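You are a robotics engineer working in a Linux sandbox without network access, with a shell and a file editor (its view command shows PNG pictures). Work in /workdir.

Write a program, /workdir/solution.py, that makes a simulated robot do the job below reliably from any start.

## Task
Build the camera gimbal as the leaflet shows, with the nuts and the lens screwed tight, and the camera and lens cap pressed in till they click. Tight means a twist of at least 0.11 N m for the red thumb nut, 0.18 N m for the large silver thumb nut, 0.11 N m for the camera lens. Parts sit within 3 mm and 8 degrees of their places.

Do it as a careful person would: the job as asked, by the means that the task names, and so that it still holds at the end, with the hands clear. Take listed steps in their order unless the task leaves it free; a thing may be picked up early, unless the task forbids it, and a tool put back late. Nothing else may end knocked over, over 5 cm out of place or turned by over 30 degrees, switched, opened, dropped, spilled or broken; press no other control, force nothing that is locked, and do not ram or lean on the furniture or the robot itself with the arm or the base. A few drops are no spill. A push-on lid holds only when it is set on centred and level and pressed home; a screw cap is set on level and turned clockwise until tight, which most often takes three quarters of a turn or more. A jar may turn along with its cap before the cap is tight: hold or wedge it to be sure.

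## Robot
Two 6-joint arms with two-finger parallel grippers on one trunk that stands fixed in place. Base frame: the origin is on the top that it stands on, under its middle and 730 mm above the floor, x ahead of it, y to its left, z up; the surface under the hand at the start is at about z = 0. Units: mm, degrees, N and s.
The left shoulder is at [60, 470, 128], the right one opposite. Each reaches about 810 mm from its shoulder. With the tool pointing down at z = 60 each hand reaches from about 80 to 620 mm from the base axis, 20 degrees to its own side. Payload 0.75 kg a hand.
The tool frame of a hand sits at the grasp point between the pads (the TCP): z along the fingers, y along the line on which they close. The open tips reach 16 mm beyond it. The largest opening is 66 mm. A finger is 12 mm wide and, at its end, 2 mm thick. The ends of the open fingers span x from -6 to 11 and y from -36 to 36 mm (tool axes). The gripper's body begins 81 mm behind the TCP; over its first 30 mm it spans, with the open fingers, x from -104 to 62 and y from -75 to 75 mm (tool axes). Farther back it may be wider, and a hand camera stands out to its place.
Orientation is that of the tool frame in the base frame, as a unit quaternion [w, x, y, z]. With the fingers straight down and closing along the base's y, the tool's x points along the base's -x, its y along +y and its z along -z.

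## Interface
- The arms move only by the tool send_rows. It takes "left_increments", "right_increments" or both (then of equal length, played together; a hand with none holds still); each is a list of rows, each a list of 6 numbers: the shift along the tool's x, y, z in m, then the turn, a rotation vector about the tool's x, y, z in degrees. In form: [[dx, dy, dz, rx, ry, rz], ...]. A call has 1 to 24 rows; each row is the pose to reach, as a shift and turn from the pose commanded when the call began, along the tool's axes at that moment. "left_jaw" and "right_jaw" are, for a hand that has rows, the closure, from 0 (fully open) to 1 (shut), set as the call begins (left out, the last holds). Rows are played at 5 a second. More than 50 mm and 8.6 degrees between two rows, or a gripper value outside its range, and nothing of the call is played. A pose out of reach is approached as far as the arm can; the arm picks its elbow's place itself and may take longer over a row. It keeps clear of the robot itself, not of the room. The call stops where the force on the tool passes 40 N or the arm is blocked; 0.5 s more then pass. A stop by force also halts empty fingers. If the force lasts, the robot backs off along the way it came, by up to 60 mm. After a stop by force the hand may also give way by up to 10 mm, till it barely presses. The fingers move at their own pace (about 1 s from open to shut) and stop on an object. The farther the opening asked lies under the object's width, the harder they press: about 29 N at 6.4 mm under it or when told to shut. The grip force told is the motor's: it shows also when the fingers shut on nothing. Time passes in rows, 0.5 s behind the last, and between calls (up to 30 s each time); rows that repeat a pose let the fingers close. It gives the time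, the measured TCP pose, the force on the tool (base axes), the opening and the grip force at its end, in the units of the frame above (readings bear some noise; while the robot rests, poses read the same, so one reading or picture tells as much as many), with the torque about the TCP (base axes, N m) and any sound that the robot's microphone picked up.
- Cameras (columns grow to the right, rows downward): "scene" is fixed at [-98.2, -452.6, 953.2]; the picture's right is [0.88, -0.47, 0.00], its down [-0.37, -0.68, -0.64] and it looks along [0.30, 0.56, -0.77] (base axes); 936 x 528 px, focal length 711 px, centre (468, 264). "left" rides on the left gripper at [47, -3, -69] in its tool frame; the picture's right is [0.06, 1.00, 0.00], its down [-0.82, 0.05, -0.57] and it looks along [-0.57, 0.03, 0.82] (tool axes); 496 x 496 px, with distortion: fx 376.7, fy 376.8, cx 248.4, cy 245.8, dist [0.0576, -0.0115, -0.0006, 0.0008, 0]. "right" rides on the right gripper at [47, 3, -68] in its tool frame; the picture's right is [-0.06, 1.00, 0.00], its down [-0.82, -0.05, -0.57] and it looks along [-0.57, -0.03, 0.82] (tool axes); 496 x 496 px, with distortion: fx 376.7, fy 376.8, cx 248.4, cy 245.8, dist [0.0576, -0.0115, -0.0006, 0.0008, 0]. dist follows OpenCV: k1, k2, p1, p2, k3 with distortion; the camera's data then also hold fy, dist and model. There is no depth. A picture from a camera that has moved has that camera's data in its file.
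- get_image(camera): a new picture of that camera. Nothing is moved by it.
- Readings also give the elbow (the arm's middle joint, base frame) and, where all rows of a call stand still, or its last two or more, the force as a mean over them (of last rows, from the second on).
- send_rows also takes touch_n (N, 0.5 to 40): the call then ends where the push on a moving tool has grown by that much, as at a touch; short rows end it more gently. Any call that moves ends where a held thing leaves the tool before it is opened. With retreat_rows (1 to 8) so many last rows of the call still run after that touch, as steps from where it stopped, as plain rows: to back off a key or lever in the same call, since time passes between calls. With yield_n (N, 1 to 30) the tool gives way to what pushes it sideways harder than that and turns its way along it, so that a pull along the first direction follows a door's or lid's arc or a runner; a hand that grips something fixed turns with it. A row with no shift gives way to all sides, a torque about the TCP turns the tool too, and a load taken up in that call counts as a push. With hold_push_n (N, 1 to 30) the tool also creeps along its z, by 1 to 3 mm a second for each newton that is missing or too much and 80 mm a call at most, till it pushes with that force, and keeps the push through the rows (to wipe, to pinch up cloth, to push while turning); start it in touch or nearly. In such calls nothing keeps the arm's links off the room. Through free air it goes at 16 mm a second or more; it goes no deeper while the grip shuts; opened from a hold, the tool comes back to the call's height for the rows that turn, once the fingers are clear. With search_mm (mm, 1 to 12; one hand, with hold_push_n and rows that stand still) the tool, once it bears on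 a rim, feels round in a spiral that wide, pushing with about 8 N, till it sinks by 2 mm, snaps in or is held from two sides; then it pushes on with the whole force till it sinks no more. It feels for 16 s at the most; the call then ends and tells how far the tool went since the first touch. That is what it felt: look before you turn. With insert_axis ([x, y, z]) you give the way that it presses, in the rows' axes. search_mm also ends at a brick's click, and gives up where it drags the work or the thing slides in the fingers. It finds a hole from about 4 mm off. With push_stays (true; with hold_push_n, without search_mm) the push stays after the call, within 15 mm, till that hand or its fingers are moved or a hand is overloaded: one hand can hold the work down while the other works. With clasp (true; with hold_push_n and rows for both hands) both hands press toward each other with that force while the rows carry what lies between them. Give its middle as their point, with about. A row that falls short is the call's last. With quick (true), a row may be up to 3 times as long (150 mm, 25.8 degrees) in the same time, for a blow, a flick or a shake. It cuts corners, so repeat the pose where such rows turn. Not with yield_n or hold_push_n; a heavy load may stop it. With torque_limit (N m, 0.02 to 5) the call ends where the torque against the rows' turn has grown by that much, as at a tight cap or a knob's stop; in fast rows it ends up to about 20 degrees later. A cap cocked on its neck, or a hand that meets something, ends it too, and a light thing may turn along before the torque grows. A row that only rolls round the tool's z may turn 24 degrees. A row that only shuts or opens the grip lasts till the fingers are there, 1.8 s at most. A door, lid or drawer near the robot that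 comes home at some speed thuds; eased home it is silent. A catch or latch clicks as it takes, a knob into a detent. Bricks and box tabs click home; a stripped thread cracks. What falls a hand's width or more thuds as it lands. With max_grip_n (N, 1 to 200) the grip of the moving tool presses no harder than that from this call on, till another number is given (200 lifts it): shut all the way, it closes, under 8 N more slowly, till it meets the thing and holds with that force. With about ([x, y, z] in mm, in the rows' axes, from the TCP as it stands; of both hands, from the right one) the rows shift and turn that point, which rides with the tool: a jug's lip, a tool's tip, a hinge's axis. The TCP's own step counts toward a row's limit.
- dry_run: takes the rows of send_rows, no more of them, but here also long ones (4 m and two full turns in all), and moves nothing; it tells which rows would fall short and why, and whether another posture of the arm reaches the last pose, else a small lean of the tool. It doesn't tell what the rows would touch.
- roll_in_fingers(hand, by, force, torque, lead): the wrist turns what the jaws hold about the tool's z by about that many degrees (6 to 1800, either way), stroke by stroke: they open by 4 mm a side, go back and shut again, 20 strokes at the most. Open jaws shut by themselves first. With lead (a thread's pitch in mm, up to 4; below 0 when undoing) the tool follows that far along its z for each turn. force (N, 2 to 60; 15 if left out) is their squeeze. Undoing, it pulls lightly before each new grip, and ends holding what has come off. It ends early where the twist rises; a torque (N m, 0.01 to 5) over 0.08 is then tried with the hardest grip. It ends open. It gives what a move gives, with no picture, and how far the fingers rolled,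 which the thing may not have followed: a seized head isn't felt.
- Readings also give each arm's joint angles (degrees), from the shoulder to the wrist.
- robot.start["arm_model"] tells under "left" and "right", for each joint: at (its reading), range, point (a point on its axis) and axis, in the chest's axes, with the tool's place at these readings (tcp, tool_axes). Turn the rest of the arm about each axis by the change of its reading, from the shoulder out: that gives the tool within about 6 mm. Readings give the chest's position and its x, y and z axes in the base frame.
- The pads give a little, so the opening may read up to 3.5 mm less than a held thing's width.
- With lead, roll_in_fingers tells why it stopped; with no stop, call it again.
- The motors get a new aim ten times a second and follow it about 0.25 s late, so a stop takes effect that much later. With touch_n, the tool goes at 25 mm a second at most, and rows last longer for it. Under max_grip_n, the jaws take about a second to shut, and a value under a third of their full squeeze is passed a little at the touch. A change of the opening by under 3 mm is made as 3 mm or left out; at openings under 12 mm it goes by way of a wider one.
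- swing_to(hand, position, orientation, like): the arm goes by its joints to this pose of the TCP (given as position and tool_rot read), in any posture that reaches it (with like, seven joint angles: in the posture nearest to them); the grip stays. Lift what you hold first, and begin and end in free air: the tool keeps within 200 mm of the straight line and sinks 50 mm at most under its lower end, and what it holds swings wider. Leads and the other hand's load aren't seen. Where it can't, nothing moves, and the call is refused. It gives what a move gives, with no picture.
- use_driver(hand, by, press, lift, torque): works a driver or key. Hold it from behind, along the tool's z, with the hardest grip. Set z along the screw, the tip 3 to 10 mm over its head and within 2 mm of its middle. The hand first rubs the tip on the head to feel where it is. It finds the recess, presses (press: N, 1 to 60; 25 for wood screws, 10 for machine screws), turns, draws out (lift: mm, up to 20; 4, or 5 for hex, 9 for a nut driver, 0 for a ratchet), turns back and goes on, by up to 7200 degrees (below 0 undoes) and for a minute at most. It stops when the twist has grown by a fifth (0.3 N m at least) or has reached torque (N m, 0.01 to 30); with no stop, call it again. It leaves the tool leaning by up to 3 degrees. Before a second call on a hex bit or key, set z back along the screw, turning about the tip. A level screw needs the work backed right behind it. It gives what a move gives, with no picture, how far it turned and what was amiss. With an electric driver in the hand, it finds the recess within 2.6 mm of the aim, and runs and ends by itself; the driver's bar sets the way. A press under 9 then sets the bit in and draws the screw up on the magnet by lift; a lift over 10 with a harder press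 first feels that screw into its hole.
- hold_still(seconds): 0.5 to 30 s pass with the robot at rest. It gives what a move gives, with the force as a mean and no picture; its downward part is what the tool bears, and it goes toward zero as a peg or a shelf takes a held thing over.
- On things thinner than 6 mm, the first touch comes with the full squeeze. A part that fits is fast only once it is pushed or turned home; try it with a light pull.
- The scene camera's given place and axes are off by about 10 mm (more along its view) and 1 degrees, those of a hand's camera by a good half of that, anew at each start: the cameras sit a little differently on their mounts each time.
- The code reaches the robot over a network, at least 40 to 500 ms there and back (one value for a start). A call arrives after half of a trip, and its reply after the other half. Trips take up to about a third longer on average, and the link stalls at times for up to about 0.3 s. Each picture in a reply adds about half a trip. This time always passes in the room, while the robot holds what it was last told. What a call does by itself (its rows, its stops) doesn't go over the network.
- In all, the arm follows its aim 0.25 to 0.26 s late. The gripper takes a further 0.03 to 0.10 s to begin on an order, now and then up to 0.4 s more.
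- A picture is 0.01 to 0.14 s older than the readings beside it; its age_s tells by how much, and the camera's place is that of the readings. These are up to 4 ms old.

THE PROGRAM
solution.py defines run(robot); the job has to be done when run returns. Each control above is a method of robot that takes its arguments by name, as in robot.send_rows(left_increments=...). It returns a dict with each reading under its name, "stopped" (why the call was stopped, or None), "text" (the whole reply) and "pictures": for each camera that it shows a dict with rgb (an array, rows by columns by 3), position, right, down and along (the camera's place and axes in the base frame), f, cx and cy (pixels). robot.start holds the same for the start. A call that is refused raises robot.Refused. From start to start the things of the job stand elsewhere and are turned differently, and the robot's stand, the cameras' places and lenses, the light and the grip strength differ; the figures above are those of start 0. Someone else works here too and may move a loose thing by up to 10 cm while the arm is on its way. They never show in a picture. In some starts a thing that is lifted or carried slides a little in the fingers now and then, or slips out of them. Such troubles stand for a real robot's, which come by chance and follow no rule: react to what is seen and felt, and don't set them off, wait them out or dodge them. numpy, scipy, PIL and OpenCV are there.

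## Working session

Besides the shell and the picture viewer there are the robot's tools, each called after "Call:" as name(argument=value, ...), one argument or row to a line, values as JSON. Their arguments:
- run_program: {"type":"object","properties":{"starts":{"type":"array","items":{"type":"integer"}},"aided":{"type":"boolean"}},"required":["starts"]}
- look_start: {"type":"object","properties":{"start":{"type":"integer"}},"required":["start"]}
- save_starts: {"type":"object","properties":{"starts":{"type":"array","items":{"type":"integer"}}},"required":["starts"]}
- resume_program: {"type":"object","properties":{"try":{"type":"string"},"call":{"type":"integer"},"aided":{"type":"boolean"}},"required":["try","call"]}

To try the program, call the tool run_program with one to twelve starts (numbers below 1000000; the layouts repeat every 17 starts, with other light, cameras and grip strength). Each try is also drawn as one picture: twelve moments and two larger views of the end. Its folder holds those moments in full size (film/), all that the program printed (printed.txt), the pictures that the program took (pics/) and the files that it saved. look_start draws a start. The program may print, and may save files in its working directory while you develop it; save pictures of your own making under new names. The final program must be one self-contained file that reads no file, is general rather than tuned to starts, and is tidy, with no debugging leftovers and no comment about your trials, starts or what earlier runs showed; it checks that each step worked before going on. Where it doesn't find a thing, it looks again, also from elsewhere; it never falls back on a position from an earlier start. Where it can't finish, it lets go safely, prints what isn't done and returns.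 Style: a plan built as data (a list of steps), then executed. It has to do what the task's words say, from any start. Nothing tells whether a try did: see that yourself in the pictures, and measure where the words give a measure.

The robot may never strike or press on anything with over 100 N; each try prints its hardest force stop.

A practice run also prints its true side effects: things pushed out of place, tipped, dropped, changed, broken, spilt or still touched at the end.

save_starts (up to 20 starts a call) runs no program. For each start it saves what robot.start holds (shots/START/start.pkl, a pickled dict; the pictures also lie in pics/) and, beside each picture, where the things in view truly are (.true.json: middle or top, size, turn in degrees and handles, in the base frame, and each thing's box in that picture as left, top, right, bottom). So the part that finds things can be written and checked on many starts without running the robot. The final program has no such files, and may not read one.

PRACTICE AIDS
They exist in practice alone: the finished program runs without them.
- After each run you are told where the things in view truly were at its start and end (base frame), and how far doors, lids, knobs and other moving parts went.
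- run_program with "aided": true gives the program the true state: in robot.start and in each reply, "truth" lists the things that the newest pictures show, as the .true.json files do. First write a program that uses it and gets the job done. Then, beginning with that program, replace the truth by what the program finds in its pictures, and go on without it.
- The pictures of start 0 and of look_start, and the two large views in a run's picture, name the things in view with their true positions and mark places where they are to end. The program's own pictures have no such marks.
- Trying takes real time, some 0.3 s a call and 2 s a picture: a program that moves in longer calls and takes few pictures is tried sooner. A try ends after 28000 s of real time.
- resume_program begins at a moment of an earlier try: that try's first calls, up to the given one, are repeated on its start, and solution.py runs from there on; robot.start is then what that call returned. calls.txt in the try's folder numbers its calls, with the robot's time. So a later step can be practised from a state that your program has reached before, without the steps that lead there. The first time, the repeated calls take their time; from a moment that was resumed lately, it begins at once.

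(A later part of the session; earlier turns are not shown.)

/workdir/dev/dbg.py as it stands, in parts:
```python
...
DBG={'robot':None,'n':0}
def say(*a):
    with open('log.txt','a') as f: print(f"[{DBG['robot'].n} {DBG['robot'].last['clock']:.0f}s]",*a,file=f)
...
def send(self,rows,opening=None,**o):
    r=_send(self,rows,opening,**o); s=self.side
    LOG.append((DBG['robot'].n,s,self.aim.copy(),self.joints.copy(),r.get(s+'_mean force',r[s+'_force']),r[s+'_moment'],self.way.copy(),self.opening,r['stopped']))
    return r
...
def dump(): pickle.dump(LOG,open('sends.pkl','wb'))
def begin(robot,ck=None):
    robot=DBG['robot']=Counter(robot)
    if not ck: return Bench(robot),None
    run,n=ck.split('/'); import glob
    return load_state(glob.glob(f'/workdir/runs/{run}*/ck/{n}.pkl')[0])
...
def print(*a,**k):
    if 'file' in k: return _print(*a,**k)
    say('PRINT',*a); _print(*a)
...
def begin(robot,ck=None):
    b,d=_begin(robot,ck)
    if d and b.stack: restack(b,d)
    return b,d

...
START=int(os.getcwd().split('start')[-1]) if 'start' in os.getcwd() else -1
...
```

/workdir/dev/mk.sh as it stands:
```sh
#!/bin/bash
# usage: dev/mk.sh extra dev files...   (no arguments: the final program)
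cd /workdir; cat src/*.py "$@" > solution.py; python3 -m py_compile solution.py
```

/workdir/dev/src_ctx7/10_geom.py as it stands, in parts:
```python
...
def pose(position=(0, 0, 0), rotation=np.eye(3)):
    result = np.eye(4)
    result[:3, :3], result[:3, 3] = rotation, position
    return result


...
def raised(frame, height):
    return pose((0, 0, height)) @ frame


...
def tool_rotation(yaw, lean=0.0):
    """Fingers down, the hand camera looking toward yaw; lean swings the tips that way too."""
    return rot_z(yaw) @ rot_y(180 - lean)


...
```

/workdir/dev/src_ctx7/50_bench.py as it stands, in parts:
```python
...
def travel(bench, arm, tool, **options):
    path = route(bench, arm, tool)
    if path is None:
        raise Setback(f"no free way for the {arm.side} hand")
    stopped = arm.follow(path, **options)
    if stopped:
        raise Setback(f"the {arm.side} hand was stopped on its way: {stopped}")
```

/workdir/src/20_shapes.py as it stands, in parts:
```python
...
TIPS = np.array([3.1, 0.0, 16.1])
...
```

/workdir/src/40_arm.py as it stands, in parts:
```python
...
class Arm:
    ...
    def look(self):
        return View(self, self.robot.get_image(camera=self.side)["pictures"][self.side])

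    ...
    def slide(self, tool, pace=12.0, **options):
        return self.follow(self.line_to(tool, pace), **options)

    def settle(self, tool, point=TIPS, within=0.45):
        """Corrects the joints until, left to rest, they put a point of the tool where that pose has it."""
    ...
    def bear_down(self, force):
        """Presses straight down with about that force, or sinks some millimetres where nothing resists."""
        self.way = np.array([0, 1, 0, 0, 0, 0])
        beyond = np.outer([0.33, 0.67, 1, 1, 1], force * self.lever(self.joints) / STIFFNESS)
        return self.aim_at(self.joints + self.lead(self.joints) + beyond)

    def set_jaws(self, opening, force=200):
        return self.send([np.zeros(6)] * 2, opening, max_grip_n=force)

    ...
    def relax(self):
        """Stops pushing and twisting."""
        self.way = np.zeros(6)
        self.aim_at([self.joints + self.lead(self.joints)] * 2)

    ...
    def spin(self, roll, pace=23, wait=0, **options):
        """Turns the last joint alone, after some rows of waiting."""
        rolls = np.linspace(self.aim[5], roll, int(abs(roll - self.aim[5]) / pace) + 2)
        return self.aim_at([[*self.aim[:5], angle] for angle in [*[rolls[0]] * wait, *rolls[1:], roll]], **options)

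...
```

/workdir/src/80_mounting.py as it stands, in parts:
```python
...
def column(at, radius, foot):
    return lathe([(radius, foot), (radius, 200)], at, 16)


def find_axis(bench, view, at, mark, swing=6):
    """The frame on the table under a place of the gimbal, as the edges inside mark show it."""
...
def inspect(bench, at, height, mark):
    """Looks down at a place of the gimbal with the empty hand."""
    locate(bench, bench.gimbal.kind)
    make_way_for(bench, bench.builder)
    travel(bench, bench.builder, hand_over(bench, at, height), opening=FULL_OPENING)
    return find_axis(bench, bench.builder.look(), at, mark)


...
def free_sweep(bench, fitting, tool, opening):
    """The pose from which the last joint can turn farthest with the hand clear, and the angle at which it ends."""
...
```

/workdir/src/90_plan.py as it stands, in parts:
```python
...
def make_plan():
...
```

```bash
cd /workdir; cat dev/dbg.py; cat dev/wr.py; cat dev/e21.py; cat dev/lg.sh; ls runs | tail -12
```

```text
# ======================= dev only
import pickle, os, time, json, sys, traceback
np.set_printoptions(suppress=True,precision=2,linewidth=220)
cv2.setNumThreads(1)
class Counter:
    def __init__(s,robot,n=0): s.r=robot; s.start=robot.start; s.Refused=robot.Refused; s.n=n; s.last=robot.start; s.truth=robot.start.get('truth')
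    def __getattr__(s,name):
        f=getattr(s.r,name)
        def g(**kw):
            s.n+=1; out=f(**kw)
            if name=='dry_run':
                if 'fall short' in out['text']: say('  dry',out['text'][:200].replace('\n',' '))
                return out
            if name!='get_image': s.last=out
            elif out.get('truth'): s.truth=out['truth']
            t=[l for l in out['text'].split('\n') if l and not l.startswith(('left','right','chest','clock','truth','stops so far'))] if name!='get_image' else []
            if t: say('  >',name,{k:v for k,v in kw.items() if 'incr' not in k and k not in('position','orientation')},[l[:230] for l in t])
            return out
        return g
DBG={'robot':None,'n':0}
def say(*a):
    with open('log.txt','a') as f: print(f"[{DBG['robot'].n} {DBG['robot'].last['clock']:.0f}s]",*a,file=f)
def state(arm,tag=''):
    r=DBG['robot'].last; say(tag,'tcp',arm.tool[:3,3],'tilt %.1f'%tilt_of(arm.tool),'q6 %.0f'%arm.joints[5],'w',arm.opening,'Fz',arm.push,'Mz',arm.twist,*(['part',(arm.tool@arm.hold)[:3,3]] if arm.held else []))
def true(name,near=None):
    T=[t for t in DBG['robot'].truth or [] if name in t['name']]
    if near is not None and T: T=[min(T,key=lambda t:np.linalg.norm(np.array(t['centre'])-near))]
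    return [(t['centre'],t['yaw'],t['tilt'],t['foot_top_z']) for t in T]
_fit=fit
def fit(view,solids,frame,spread,steps=None,blockers=(),pivot=None,focus=None):
    f=_fit(view,solids,frame,spread,steps,blockers,pivot,focus); who=sys._getframe(1).f_code.co_name; n=DBG['robot'].n
    if who in('sightings','<genexpr>'): return f
    c=np.zeros(3) if pivot is None or who=='check_hold' else apply(inverse(frame),pivot[:3,3])
    say('  fit',who,'q %.2f n %d'%(f.quality,f.samples),'at',apply(f.frame,c),'moved',apply(f.frame,c)-apply(frame,c),turn_vector(f.frame[:3,:3]@frame[:3,:3].T).round(1))
    if DBG.get('im',(0,))[0] is not view: DBG['im']=(view,cv2.resize((255*(view.rgb[:,:,::-1]/255.)**.7).astype(np.uint8),None,fx=2,fy=2,interpolation=cv2.INTER_CUBIC),[0])
    _,im,k=DBG['im']; P=view.outline(moved(solids,f.frame),view.fingers()+list(blockers))[0]
    if focus is not None: P=P[focus.moved(f.frame).distance(P)<0]
    for u in view.project(P): cv2.circle(im,tuple(np.round((u*2+.5)*8).astype(int)),10,[(0,255,255),(255,255,0),(255,0,255),(0,255,0)][k[0]%4],-1,cv2.LINE_AA,3)
    k[0]+=1; os.makedirs('fits',exist_ok=True); cv2.imwrite(f'fits/{n:04d}.jpg',im,[cv2.IMWRITE_JPEG_QUALITY,85])
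    return f
def watch(owner,name,show):
    g=getattr(owner,name) if owner else globals()[name]
    def h(*a,**k):
        n=DBG['robot'].n; r=g(*a,**k); show(a,r,DBG['robot'].n-n); return r
    setattr(owner,name,h) if owner else globals().__setitem__(name,h)
watch(Arm,'settle',lambda a,r,n:say('  settle',n,r))
watch(Arm,'dip',lambda a,r,n:state(a[0],'  dip %.1f went %.1f'%(a[1],r)))
watch(Arm,'wiggle',lambda a,r,n:state(a[0],'  wiggle'))
watch(Arm,'feel_down',lambda a,r,n:state(a[0],'  feel_down %s %d'%(r,n)))
watch(Arm,"spin",lambda a,r,n:len(a)>2 and state(a[0],"  spin"))
watch(None,'wrench',lambda a,r,n:state(a[0],'  wrench %.3f %s'%(r,[l[5][2] for l in LOG[-n+1:]])))
watch(None,'pick_up',lambda a,r,n:state(a[1],' picked %s by %s lean %d at %s'%(a[2].kind.name,a[1].side,a[3].lean,a[2].frame[:2,3].round())))
watch(None,'put_down',lambda a,r,n:say(' put down'))
watch(None,'choose_site',lambda a,r,n:say(' site',r,'base',a[1].middle))
watch(None,'search',lambda a,r,n:say(' search done',a[1].name,r,n))
watch(None,'calibrate',lambda a,r,n:say(' calib',*[x.errors for x in a[0]],*([np.array([apply(x.tool_at(q),TIPS)[2] for x,q in a[5]])] if len(a)>5 else [])))
watch(None,'survey',lambda a,r,n:say(' parts',[(p.kind.name,*p.frame[:2,3].round().astype(int).tolist()) for p in a[0].parts],'missing',[k.name for k in a[0].missing]))
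KINDS={k.name:k for k in KIT}
class Pk(pickle.Pickler):
    def persistent_id(s,o):
        if o is DBG['robot']: return 'robot'
        if o is BASE.grips: return 'grips'
        if isinstance(o,Kind) and KINDS.get(o.name) is o: return o.name
        if isinstance(o,type) and o.__name__ in globals() and o.__module__==__name__: return 'class '+o.__name__
class Un(pickle.Unpickler):
    def persistent_load(s,k): return DBG['robot'] if k=='robot' else BASE.grips if k=='grips' else globals()[k[6:]] if k.startswith('class ') else KINDS[k]
def save_state(bench,extra=None):
    os.makedirs('ck',exist_ok=True); n=DBG['robot'].n
    with open(f'ck/{n}.pkl','wb') as f: Pk(f).dump((n,bench,extra))
    say('CHECKPOINT',extra,'cpu %.0f'%time.process_time())
def load_state(path):
    DBG['robot'].n,bench,extra=Un(open(path,'rb')).load(); return bench,extra
LOG=[]
_send=Arm.send
def send(self,rows,opening=None,**o):
    r=_send(self,rows,opening,**o); s=self.side
    LOG.append((DBG['robot'].n,s,self.aim.copy(),self.joints.copy(),r.get(s+'_mean force',r[s+'_force']),r[s+'_moment'],self.way.copy(),self.opening,r['stopped']))
    return r
Arm.send=send
def dump(): pickle.dump(LOG,open('sends.pkl','wb'))
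def begin(robot,ck=None):
    robot=DBG['robot']=Counter(robot)
    if not ck: return Bench(robot),None
    run,n=ck.split('/'); import glob
    return load_state(glob.glob(f'/workdir/runs/{run}*/ck/{n}.pkl')[0])
_print=print
def print(*a,**k):
    if 'file' in k: return _print(*a,**k)
    say('PRINT',*a); _print(*a)
def play(bench,first=None,last=None,tries=4):
    global TRIES; TRIES=tries
    plan=make_plan(); names=[s.text for s in plan]; F=(Setback,DBG['robot'].Refused)
    try:
        for step in plan[names.index(first)+1 if first else 0:names.index(last)+1 if last else None]:
            say('STEP',step.text)
            if not attempt(bench,step,F): print('GAVE UP',step.text); break
            save_state(bench,step.text); dump()
        else:
            if not last: attempt(bench,Step('away',withdraw,[]),F); print('DONE')
    except Exception: print(traceback.format_exc()[-700:])
    dump()
_ls=load_state
def load_state(path):
    b,e=_ls(path)
    for a in b.arms: [a.__dict__.setdefault(k,v) for k,v in dict(adrift=True,clicked=False,source=None).items()]
    return b,e
def restack(bench,done):
    plan=make_plan(); names=[s.text for s in plan]; bench.stack={}
    for s in plan[2:names.index(done)+1]:
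        f=s.arguments[0]; bench.enter(f.name,Part(f.kind,pose((*f.at,f.rest if len(s.arguments)==1 else s.arguments[1]))))
_begin=begin
def begin(robot,ck=None):
    b,d=_begin(robot,ck)
    if d and b.stack: restack(b,d)
    return b,d

NAMES={'mounting plate':'mounting plate','silver thumb nut':'silver','camera':'survey camera','lens':'camera lens'}
_check_hold=check_hold
def check_hold(view,arm):
    k=arm.held.kind; was=view.tool@arm.hold; pivot=view.tool@pose(TIPS)
    f=_fit(view,k.solids,was,(4,0.5,4,2,10,3*(k.period>0)),grid((6,1),0,(6,2),0,(18,6),0),pivot=pivot)
    say('  HOLD',k.name,'q %.2f'%f.quality,difference(pivot,f.frame@inverse(was)@pivot).round(1),'w',arm.opening,'est',apply(was,(0,0,k.height/2)).round(1),'true',true(NAMES.get(k.name,k.name),was[:3,3]))
    _check_hold(view,arm)
def tilt_of(frame): return math.degrees(math.acos(min(1.0, abs(frame[2, 2]))))
_ls2=load_state
def load_state(path):
    b,e=_ls2(path)
    for k,v in dict(strays=[],setbacks=0,dice=np.random.default_rng(1)).items(): b.__dict__.setdefault(k,v)
    for a in b.arms: a.__dict__.setdefault('grip',None)
    return b,e
def keep(view,tag):
    os.makedirs('views',exist_ok=True); v=copy.copy(view); v.forget(); v.__dict__.pop('bare',None); a=copy.copy(view.arm); a.held=a.grip=None; v.arm=a
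    with open(f"views/{DBG['robot'].n:04d}.pkl",'wb') as f: Pk(f).dump((v,DBG['robot'].truth,tag,[(p.kind.upright.name,pname(p.kind),p.frame) for p in DBG['bench'].parts] if 'bench' in DBG else []))
def pname(k): return k.name+('/%d'%k.upright.postures.index(k) if k is not k.upright and k in k.upright.postures else '')
_take=take_stock
def take_stock(bench,views,seen):
    n=len(bench.parts); _take(bench,views,seen)
    if len(views)==1:
        keep(views[0],'search')
        for p in bench.parts[n:]: say('  found',pname(p.kind),p.middle.round(),'yaw %.0f'%yaw_of(p.frame),'true',true(NAMES.get(p.kind.name,p.kind.name),p.middle))
POSTURES={pname(p):p for k in KIT for p in k.postures}
KINDS.update(POSTURES)
def _pid(s,o):
    if o is DBG['robot']: return 'robot'
    if o is BASE.grips: return 'grips'
    if isinstance(o,Kind) and KINDS.get(pname(o)) is o: return pname(o)
    if isinstance(o,type) and o.__name__ in globals() and o.__module__==__name__: return 'class '+o.__name__
Pk.persistent_id=_pid
START=int(os.getcwd().split('start')[-1]) if 'start' in os.getcwd() else -1
_off=off_colour
def off_colour(view,kind,mask):
    r=_off(view,kind,mask); who=sys._getframe(1).f_code.co_name
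    if who!='sightings': say('  colour',who,pname(kind),'%.2f'%r,view.tints[mask&~view.bare].mean(0))
    return r
_cwu=check_way_up
def check_way_up(view,part,blockers):
    keep(view,'way up %s %s'%(pname(part.kind),part.frame[:2,3])); say('  way up?',pname(part.kind),true(NAMES.get(part.kind.name,part.kind.name),part.middle)); _cwu(view,part,blockers)
import pickle,numpy as np,sys,re,glob
exec(''.join(open(f).read() for f in sorted(glob.glob('/workdir/src/[01]*.py'))))
np.set_printoptions(suppress=True,precision=2,linewidth=220)
for run in sys.argv[2:]:
    L=pickle.load(open(f'runs/{run}/sends.pkl','rb')); step=''; T=open(f'runs/{run}/log.txt').read().split('\n')
    for i,l in enumerate(T):
        if 'STEP' in l: step=l
        if 'wrench' in l and sys.argv[1] in step:
            n=int(l[1:].split()[0]); k=l.split('[')[2].count(',')+2
            R=[r for r in L if n-k-1<r[0]<=n]; nxt=next(t for t in T[i:] if 'fit spot' in t)
            z=[forward(r[3],np.zeros(3))[2,3] for r in R]
            print(run[4:],n,'w',R[0][7],R[-1][7],'gimbal turned',nxt.split()[-1])
            print('   Mz',' '.join('%5.2f'%r[5][2] for r in R)); print('   Fz',' '.join('%5.1f'%r[4][2] for r in R)); print('   dz',' '.join('%5.1f'%(a-z[0]) for a in z)); print('   lag',' '.join('%5.1f'%(r[2][5]-r[3][5]) for r in R))
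def peek(bench,point,tag,rolls=(0,80)):
    arm=min(bench.arms,key=lambda a:a.bearing(point)[0]); make_way_for(bench,arm)
    for r,h in zip(rolls,(170,70)):
        tool=pose([point[0],point[1],h],tool_rotation(arm.bearing(point)[1]+r))
        if arm.allows(arm.joints_to(tool)) and route(bench,arm,tool):
            travel(bench,arm,tool,opening=66); keep(arm.look(),tag)
def guard(bench,f,*a):
    for bench.setbacks in range(3):
        try:
            if bench.setbacks: free_hands(bench); round_up(bench)
            return f(bench,*a)
        except (Setback,DBG['robot'].Refused) as e: print(f.__name__,e)
def right(bench,kind):
    for p in [p for p in bench.parts if p.kind.upright is kind and p.kind is not kind]:
        for _ in range(5):
            if p.kind is not kind: turn_over(bench,p); say(' turned to',pname(p.kind),p.middle.round(),true(NAMES.get(kind.name,kind.name),p.middle))
def drop(bench,kind,h):
    fetch(bench,kind); arm=bench.builder; part=arm.held
    frame=next(free_places(bench,arm,unhandiness(bench,CELLS)/3-2*bench.room(part)),None)
    if frame is None: raise Setback('no place')
    travel(bench,arm,raised(frame@inverse(arm.hold),h)@pose((0,-30,0)))
    arm.held=None; arm.send([[0,20,0,0,0,0],[0,45,0,0,0,0],[0,60,0,0,0,0],[0,60,0,0,0,0]],arm.opening+8); part.frame=frame
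    arm.slide(raised(arm.tool,40)); bench.lose(part); peek(bench,frame[:3,3],'drop '+kind.name)
    say(' DROPPED',kind.name,h,frame[:2,3],true(NAMES.get(kind.name,kind.name),frame[:3,3]))
    round_up(bench)
def flip(bench,kind,times):
    part=locate(bench,kind); n=len(kind.postures)
    side=toppled(kind,360,[kind.postures[1].grips[0]._replace(yaws=[0])]); part.kind=toppled(side,0,kind.grips); part.kind.solids=kind.solids; del kind.postures[n:]
    for i in range(times):
        k=part.kind
        while part.kind is k:
            turn_over(bench,part)
        peek(bench,part.middle,'flip %d %s'%(i+1,kind.name)); say(' FLIPPED',i+1,kind.name,part.middle.round(),true(NAMES.get(kind.name,kind.name),part.middle))
    bench.lose(part); round_up(bench)
def run(robot):
    bench,done=begin(robot,None); DBG['bench']=bench
    if START not in (32,33): return play(bench,None,None,8)
    play(bench,None,'find the parts')
    try:
        for k,t in ([(RED,2),(CAP,2)] if START==32 else [(SILVER,2),(LENS,2)]):
            try: flip(bench,k,t)
            except Setback as e: print('flip',e); guard(bench,lambda b:(free_hands(b),round_up(b)))
            for _ in range(2): guard(bench,lambda b,k:(fetch(b,k),free_hands(b),round_up(b)),k)
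    except Exception: print(traceback.format_exc()[-700:])
    dump()
#!/bin/bash
# usage: dev/lg.sh RUN [tail lines] [extra grep -v pattern]
cd /workdir; f=$(ls -d runs/$1*/log.txt | head -1)
cut -c1-170 $f | grep -v "fit spot\|  dry \|settle [1-5] \|CHECKPOINT" | awk '/STEP/{t=($0~/tighten/)} !(t&&/find_axis/)' | grep -v "${3:-zzzz}" | sed 's/stopped in row/row/; s/; the commanded.*//; s/  */ /g' | tail -${2:-60}
042_start8
042_start9
043_start13
043_start14
043_start15
043_start16
044_start18
044_start19
044_start20
044_start21
044_start32
044_start33
```

```bash
cd /workdir; ls start0 start0/pics; ls shots | head -30; ls view | head -50
```

```text
start0:
pics

start0/pics:
000_left.json
000_left.png
000_right.json
000_right.png
000_scene.json
000_scene.png
0
1
10
11
12
13
14
15
16
2
3
4
5
6
7
8
9
a.png
b.png
map0.png
map1.png
map2.png
map3.png
map4.png
map5.png
map6.png
map7.png
map8.png
scenes0.png
scenes1.png
scenes2.png
top0.png
top1.png
top2.png
top3.png
top4.png
top5.png
top6.png
top7.png
top8.png
```

View /workdir/start0/pics/000_scene.png

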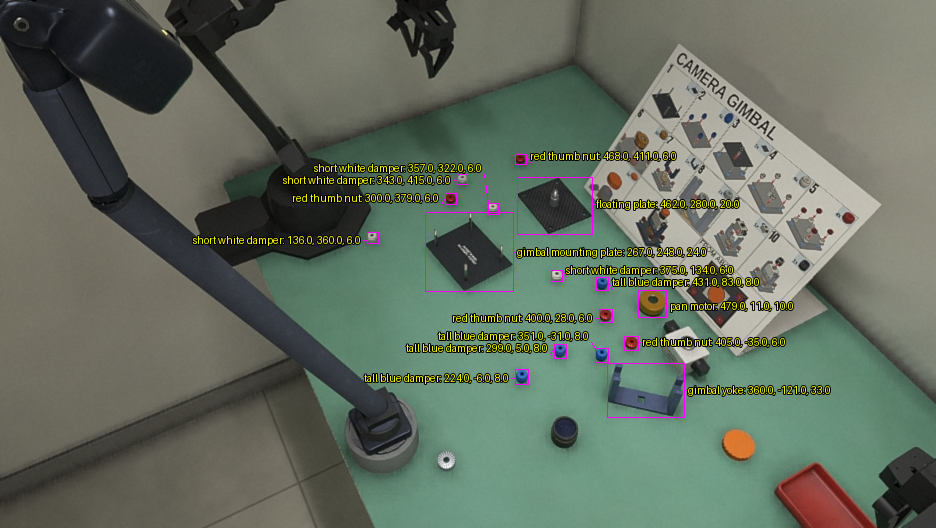

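```bash
cd /workdir; ls runs | head -40; ls runs/001*/ runs/002*/ runs/003*/pics 2>/dev/null | head -80; ls pics | head
```

```text
002_start1
003_start0
004_start0
005_start0
005_start10
005_start6
006_start0
007_start0
007_start9
008_start0
009_start0
009_start17
010_start17
011_start0
012_start0
012_start1
012_start2
012_start3
012_start4
012_start5
012_start6
012_start7
012_start8
013_start0
014_start0
015_start0
016_start0
017_start0
018_start0
019_start0
020_start0
021_start0
022_start0
023_start0
024_start0
025_start0
026_start0
027_start0
028_start0
029_start0
runs/002_start1/:
pics

runs/003_start0/pics:
000_left.json
000_left.png
000_right.json
000_right.png
000_scene.json
000_scene.png
002_left.json
002_left.png
005_left.json
005_left.png
007_left.json
007_left.png
009_left.json
009_left.png
012_left.json
012_left.png
014_left.json
014_left.png
```

```bash
cd /workdir; ls runs/003_start0/pics runs/004_start0/pics | grep png | tr '\n' ' '; python3 - <<'E'
import cv2,glob,numpy as np
fs=sorted(glob.glob('runs/003_start0/pics/*_left.png'))[1:]+sorted(glob.glob('runs/004_start0/pics/*_left.png'))[1:]
ims=[cv2.resize(cv2.imread(f),(300,300)) for f in fs][:20]
for im,f in zip(ims,fs): cv2.putText(im,f[5:8]+'/'+f[-12:-9],(5,15),0,.5,(0,0,255),1)
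while len(ims)%5: ims.append(np.zeros_like(ims[0]))
cv2.imwrite('view/a.png',np.vstack([np.hstack(ims[i:i+5]) for i in range(0,len(ims),5)]))
E
```

```text
000_left.png 000_right.png 000_scene.png 002_left.png 005_left.png 007_left.png 009_left.png 012_left.png 014_left.png 000_left.png 000_right.png 000_scene.png 004_right.png 006_right.png 011_right.png 017_right.png 022_right.png 027_right.png 032_right.png 037_right.png 042_right.png 047_right.png 052_right.png 057_right.png 063_left.png 068_left.png 073_left.png 078_left.png 083_left.png 088_left.png 093_left.png 098_left.png 103_left.png 108_left.png 113_left.png 118_left.png 
```

View /workdir/view/a.png

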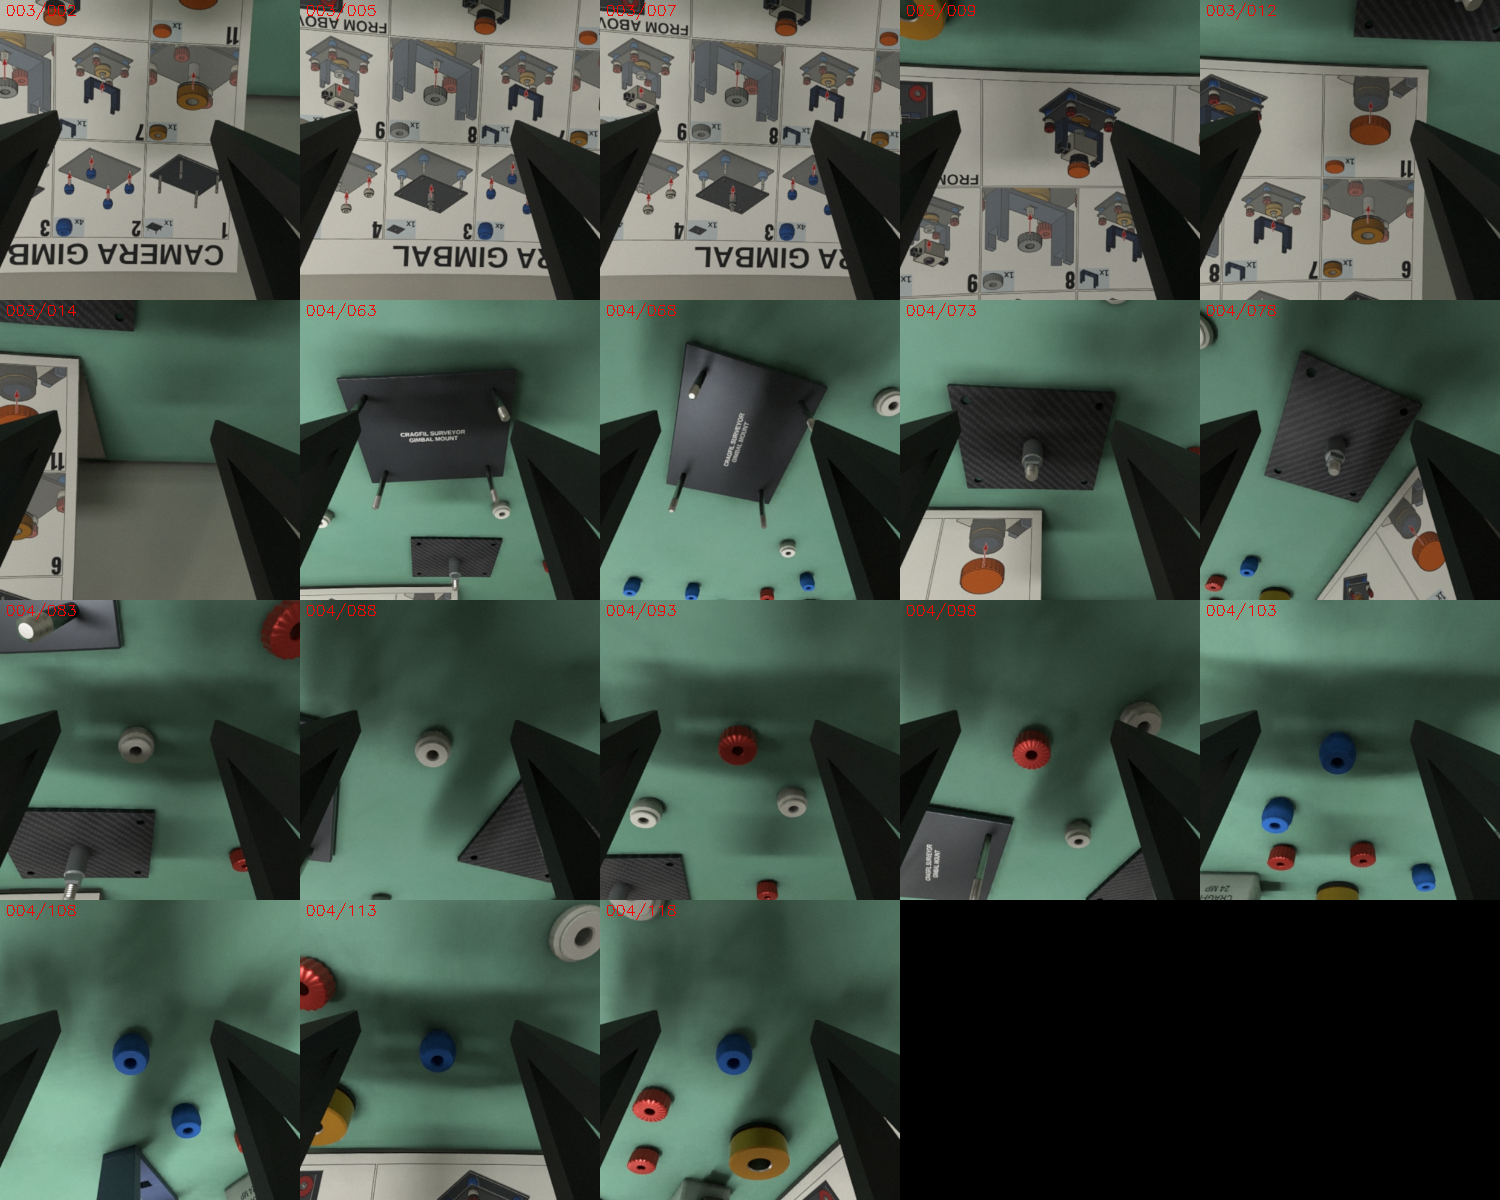

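```bash
cd /workdir; python3 - <<'E'
import cv2,glob,numpy as np
def L(f,x0,y0,x1,y1,s):
    im=cv2.rotate(cv2.imread(f),cv2.ROTATE_180)[y0:y1,x0:x1]; im=(255*(im/255.)**.75).astype(np.uint8)
    return cv2.resize(im,(s,s),interpolation=cv2.INTER_CUBIC)
a=L('runs/003_start0/pics/009_left.png',90,190,290,390,600)
b=L('runs/003_start0/pics/005_left.png',336,280,496,440,600)
c=L('runs/004_start0/pics/004_right.png',0,0,496,496,600)
d=L('runs/004_start0/pics/006_right.png',0,0,496,496,600)
cv2.imwrite('view/a.png',np.vstack([np.hstack([a,b]),np.hstack([c,d])]))
E
```

```text
(no output)
```

View /workdir/view/a.png

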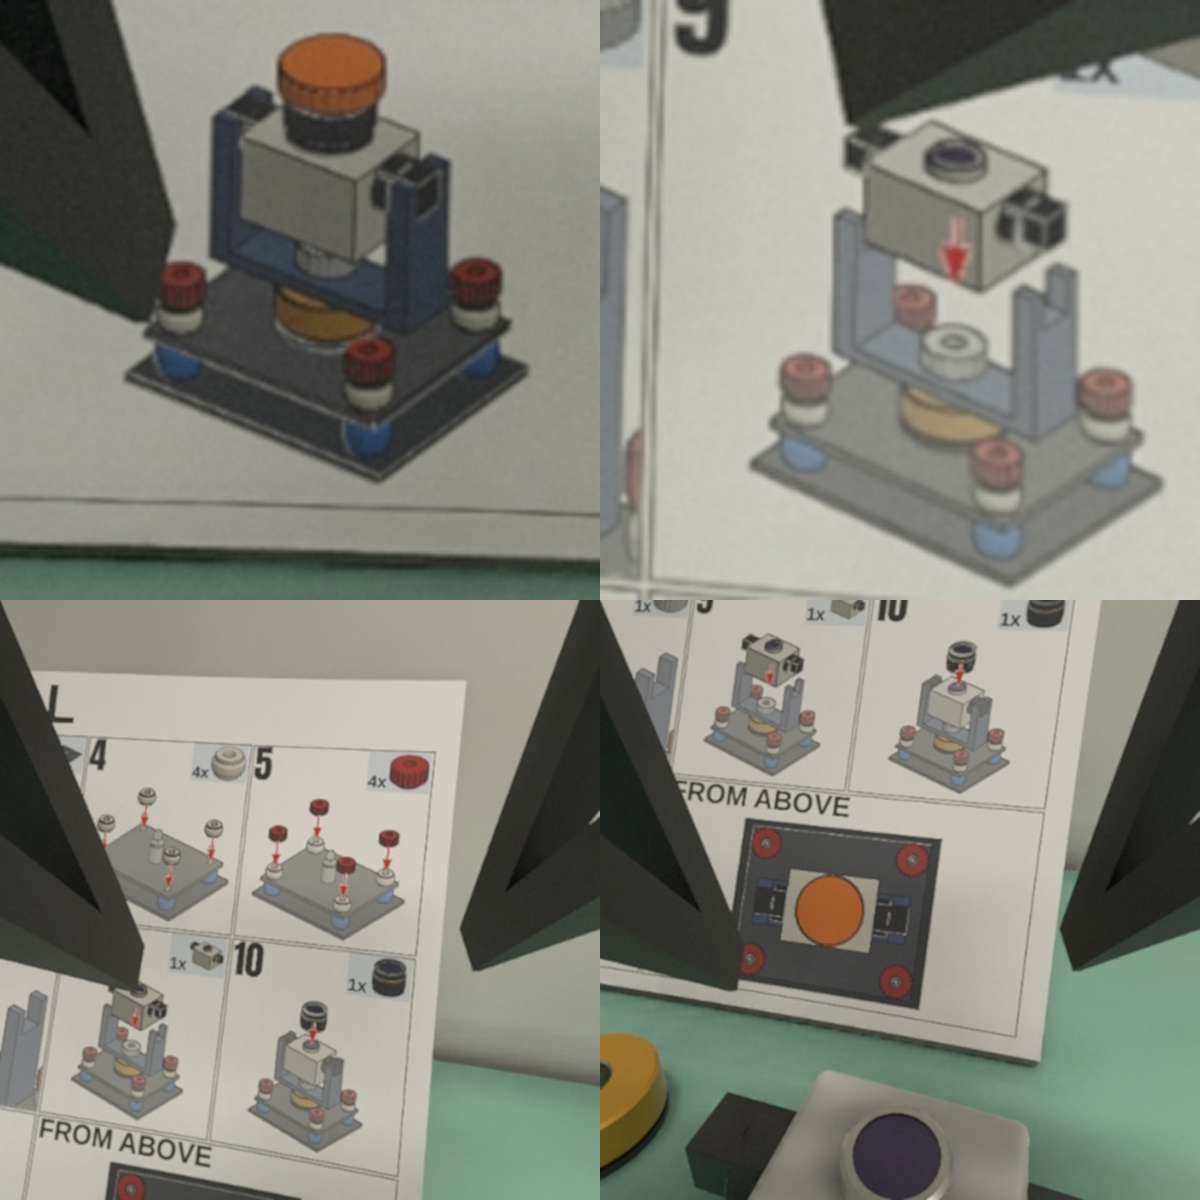

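```bash
cd /workdir; python3 dev/wr.py "silver" 044_start18 044_start19 044_start20 044_start21 2>&1 | cut -c1-130; grep -n "STEP tighten the silver" -A60 runs/044_start18/log.txt | grep "spin\|wrench\|CHECK" | cut -c1-150 | head -30; ls runs/044_start18/ck runs/044_start21/ck | tr '\n' ' '
```

```text
start18 1238 w 24.8 24.6 gimbal turned 0.2]
   Mz  0.02  0.10  0.05  0.04  0.07  0.03  0.06  0.07  0.04  0.08  0.06  0.06  0.03
   Fz  11.8  14.2  12.8  12.7  12.3  12.0  13.8  12.8  10.6  12.8  11.2  11.2  10.9
   dz   0.0  -0.1  -0.2  -0.3  -0.3  -0.4  -0.4  -0.5  -0.5  -0.6  -0.6  -0.6  -0.6
   lag   0.0   0.3   0.5   0.5   0.2   0.5   0.2   0.5   0.5   0.5   0.2   0.4   0.7
start18 1353 w 24.3 24.3 gimbal turned 0.1]
   Mz -0.01  0.06  0.09  0.04  0.07  0.07  0.09  0.05  0.06  0.08  0.07  0.08  0.04
   Fz  11.7  13.3  15.2  15.5  16.4  15.1  15.9  15.1  14.4  14.5  12.6  13.8  13.7
   dz   0.0   0.0   0.0  -0.1  -0.1  -0.1  -0.5  -0.5  -0.5  -0.5  -0.5  -0.5  -0.6
   lag   0.3   0.6   0.5   0.6   0.6   0.4   0.5   0.7   0.2   0.7   0.6   0.7   0.6
start18 1481 w 24.4 23.8 gimbal turned 1.]
   Mz -0.03  0.13  0.15  0.18  0.20  0.20  0.26  0.25  0.26  0.25  0.11  0.11  0.15
   Fz  15.2  11.3   9.4  10.6   9.3   9.5   7.8  12.2   9.4   8.2   9.2   9.7   9.5
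   dz   0.0  -0.3  -0.5  -0.8  -1.1  -1.4  -1.5  -1.5  -1.8  -2.0  -2.2  -2.5  -2.4
   lag  -0.1   0.8   0.8   0.9   0.7   1.0   1.2   1.3   0.8   0.9   0.3   0.6   0.7
start18 1500 w 24.8 24.5 gimbal turned -0.5]
   Mz  0.04  0.20  0.18  0.11  0.02  0.13  0.21  0.21  0.22  0.20  0.22  0.22  0.30
   Fz  11.4  10.8   8.8   9.2   8.3   7.5   6.8   7.9  11.0   8.9   9.1  10.9   9.6
   dz   0.0  -0.7  -1.0  -1.6  -1.9  -2.5  -2.8  -3.0  -3.0  -3.0  -3.0  -3.0  -3.0
   lag  -0.1   0.9   1.1   0.6   0.5   0.3   0.9   0.7   1.3   0.9   1.0   0.7   1.2
start19 1536 w 24.5 24.8 gimbal turned -0.1]
   Mz  0.00  0.21  0.27  0.26
   Fz  11.1  11.7  11.5  13.3
   dz   0.0  -0.1  -0.1  -0.7
   lag   0.0   1.1   1.3   1.3
start20 1477 w 24.2 24.5 gimbal turned 0.1]
   Mz  0.06  0.22  0.24  0.24  0.37  0.39
   Fz  15.2  17.9  19.0  11.6  17.6  11.8
   dz   0.0  -0.0  -0.0  -0.0  -0.1  -0.2
   lag   0.0   1.2   1.4   1.4   1.8   1.8
start21 1465 w 24.3 24.3 gimbal turned 0.]
   Mz  0.07  0.05  0.07  0.09  0.04  0.09  0.05  0.07  0.07  0.03  0.06  0.04  0.07
   Fz  15.5  13.8  13.4  12.9  12.6  13.7  15.8  18.5  16.4  13.0  15.2  12.7  11.2
   dz   0.0  -0.0  -0.0  -0.0  -0.0  -0.1  -0.1  -0.2  -0.3  -0.3  -0.3  -0.3  -0.3
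   lag  -0.1   0.2   0.5   0.8   0.1   0.5   0.6   0.4   0.4   0.6   0.7   0.3   0.6
start21 1570 w 24.3 24.3 gimbal turned -0.1]
   Mz  0.07  0.04  0.06  0.05  0.03  0.06  0.04  0.04  0.04  0.03  0.06  0.03  0.08
   Fz  14.8  13.6  10.2  11.0  12.0  12.4  10.4  11.0  10.0  11.7  11.7  11.9  12.2
   dz   0.0  -0.1  -0.0  -0.1  -0.1  -0.1  -0.1  -0.1  -0.2  -0.2  -0.2  -0.2  -0.2
   lag   0.0   0.5   0.5   0.5   0.3   0.1   0.4   0.5   0.2   0.4   0.3   0.4   0.4
start21 1658 w 24.8 24.1 gimbal turned 0.2]
   Mz  0.05  0.19  0.18  0.24  0.23  0.21  0.15  0.13  0.21  0.22  0.26  0.24  0.33
   Fz  16.4  13.0  12.4  11.2  11.6  11.7   8.4  10.6  12.0   7.4   4.7   5.5  11.4
   dz   0.0   0.0   0.1  -0.0  -0.6  -1.0  -1.2  -1.6  -1.6  -1.6  -1.6  -1.6  -1.8
   lag  -0.0   0.8   1.0   1.0   1.1   1.1   0.8   0.9   1.2   1.3   1.0   1.3   1.7
556-[1176 2128s]   spin tcp [372.31 420.82  76.66] tilt 0.3 q6 72 w 24.5 Fz 12.3 Mz 0.03
560-[1185 2144s]   spin tcp [372.53 420.88  76.7 ] tilt 0.1 q6 72 w 24.9 Fz 13.6 Mz 0.08
564-[1194 2159s]   spin tcp [372.47 420.77  76.01] tilt 0.3 q6 72 w 24.3 Fz 12.7 Mz 0.05
568-[1203 2175s]   spin tcp [372.35 420.86  76.02] tilt 0.1 q6 72 w 24.8 Fz 14.6 Mz 0.09
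572-[1211 2189s]   spin tcp [372.66 421.07  75.91] tilt 0.3 q6 68 w 24.8 Fz 12.6 Mz 0.07
576-[1218 2200s]   spin tcp [372.46 420.88  75.21] tilt 0.3 q6 68 w 24.2 Fz 12.4 Mz 0.1
580-[1238 2229s]   wrench 0.058 [0.05, 0.04, 0.07, 0.03, 0.06, 0.07, 0.04, 0.08, 0.06, 0.06, 0.03] tcp [372.17 421.15  75.23] tilt 0.3 q6 48 w 24.6 Fz
584-[1246 2242s]   spin tcp [372.25 420.86  76.31] tilt 0.1 q6 68 w 24.8 Fz 12.3 Mz 0.07
588-[1253 2254s]   spin tcp [372.05 421.08  74.62] tilt 0.1 q6 69 w 24.3 Fz 14.0 Mz 0.06
592-[1262 2269s]   spin tcp [372.27 420.56  75.43] tilt 0.3 q6 69 w 24.9 Fz 14.7 Mz 0.01
596-[1269 2282s]   spin tcp [372.24 420.99  75.3 ] tilt 0.2 q6 68 w 24.8 Fz 15.3 Mz 0.08
600-[1276 2294s]   spin tcp [372.32 420.53  75.08] tilt 0.2 q6 68 w 24.3 Fz 14.0 Mz 0.06
604-[1283 2306s]   spin tcp [372.12 421.03  74.08] tilt 0.2 q6 69 w 24.8 Fz 13.1 Mz 0.08
608-[1290 2318s]   spin tcp [372.01 420.96  73.47] tilt 0.4 q6 68 w 24.9 Fz 11.1 Mz 0.08
runs/044_start18/ck: 1002.pkl 1055.pkl 1111.pkl 1164.pkl 1504.pkl 151.pkl 1564.pkl 1582.pkl 1629.pkl 1682.pkl 1731.pkl 1746.pkl 214.pkl 245.pkl 272.pkl 297.pkl 323.pkl 358.pkl 383.pkl 410.pkl 437.pkl 488.pkl 520.pkl 610.pkl 675.pkl 763.pkl 793.pkl 874.pkl 922.pkl  runs/044_start21/ck: 1050.pkl 1076.pkl 1169.pkl 1253.pkl 1309.pkl 1352.pkl 152.pkl 1662.pkl 1713.pkl 1732.pkl 1801.pkl 1848.pkl 1906.pkl 1925.pkl 218.pkl 243.pkl 272.pkl 324.pkl 351.pkl 405.pkl 434.pkl 581.pkl 635.pkl 695.pkl 727.pkl 813.pkl 834.pkl 918.pkl 962.pkl 
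```

```bash
cd /workdir; tail -30 runs/044_start18/calls.txt | cut -c1-200 | head -5; ls runs/044_start18; cat runs/044_start18/printed.txt; grep -n "CHECKPOINT put on the silver\|CHECKPOINT tighten the silver" runs/044_start*/log.txt
```

```text
1723 3063.3 s send_rows
1724 3065.0 s send_rows
1725 3066.7 s send_rows
1726 3068.4 s send_rows
1727 3070.1 s send_rows
calls.txt
ck
film
film.png
fits
log.txt
pics
printed.txt
sends.pkl
solution.py
views
put on the red thumb nut 2: the red thumb nut is not where it was
DONE
runs/044_start18/log.txt:549:[1164 2109s] CHECKPOINT put on the silver thumb nut cpu 160
runs/044_start18/log.txt:697:[1504 2672s] CHECKPOINT tighten the silver thumb nut cpu 231
runs/044_start19/log.txt:536:[1254 2477s] CHECKPOINT put on the silver thumb nut cpu 150
runs/044_start19/log.txt:676:[1540 3018s] CHECKPOINT tighten the silver thumb nut cpu 222
runs/044_start20/log.txt:508:[1172 1939s] CHECKPOINT put on the silver thumb nut cpu 152
runs/044_start20/log.txt:648:[1481 2433s] CHECKPOINT tighten the silver thumb nut cpu 218
runs/044_start21/log.txt:613:[1352 2307s] CHECKPOINT put on the silver thumb nut cpu 160
runs/044_start21/log.txt:757:[1662 2799s] CHECKPOINT tighten the silver thumb nut cpu 232
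```

```bash
cd /workdir; cp -r src dev/src_ctx8; cat > dev/e22.py <<'E'
def run(robot):
    bench,done=begin(robot,{18:'044_start18/1504',21:'044_start21/1662'}[START]); DBG['bench']=bench
    step=[s for s in make_plan() if s.text=='tighten the silver thumb nut'][0]
    fitting,seat,pitch,torque=step.arguments
    arm,kind,grip=bench.builder,fitting.kind,fitting.kind.grips[0]
    opening,mark=grip.width+7,column(fitting.at,kind.radius+1,seat)
    def stroke_at(axis,dz=0):
        tool=pose(axis[:3,3]+[0,0,seat+dz+grip.tips[2]+TIPS[2]],tool_rotation(0))
        return free_sweep(bench,fitting,tool,opening)
    try:
        start,last=stroke_at(inspect(bench,fitting.at,bench.gimbal.kind.height+30,mark))
        travel(bench,arm,raised(start,kind.height+15),opening=opening); arm.slide(start,pace=7)
        for push,force,dz,dx,shut in [(0,29,0,0,0),(12,29,0,0,1),(4,29,0,0,1),(4,200,0,0,1),(0,200,0,0,1),(4,200,2.5,0,1),(4,200,-1.5,0,1),(4,200,0,3,1),(7,200,0,0,1),(0,200,0,0,0)]:
            start,last=stroke_at(find_axis(bench,arm.look(),fitting.at,mark,30),dz)
            start=start@pose((-dx,0,0))
            arm.settle(start,TIPS*[0,0,1],within=0.6)
            if shut: arm.set_jaws(0,force)
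            g=DBG['robot'].last['left_grasp_force']
            if push: arm.bear_down(push)
            first=arm.joints[5]; R=[]; t0=arm.tool
            for i in range(9):
                r=arm.send([[0,0,0,0,0,3]]*2,about=[dx,0,0]) if dx else arm.send([[0,0,0,0,0,3]]*2)
                R.append([arm.twist,arm.push,arm.aim[5]-arm.joints[5],arm.opening,r['left_grasp_force'],*(arm.tool-t0)[:3,3]])
            R=np.array(R); say('EXP push',push,'force',force,'dz',dz,'dx',dx,'shut',shut,'g',g,'q6',round(first),last)
            for nm,row in zip(['Mz','Fz','lag','w','g','x','y','z'],R.T): say('   ',nm.ljust(3),' '.join('%6.2f'%v for v in row))
            if dx: arm.adrift=True
            arm.relax(); arm.spin(first,wait=3,opening=opening)
    except Exception: print(traceback.format_exc()[-700:])
    dump()
E
dev/mk.sh dev/dbg.py dev/e22.py
```

```text
(no output)
```

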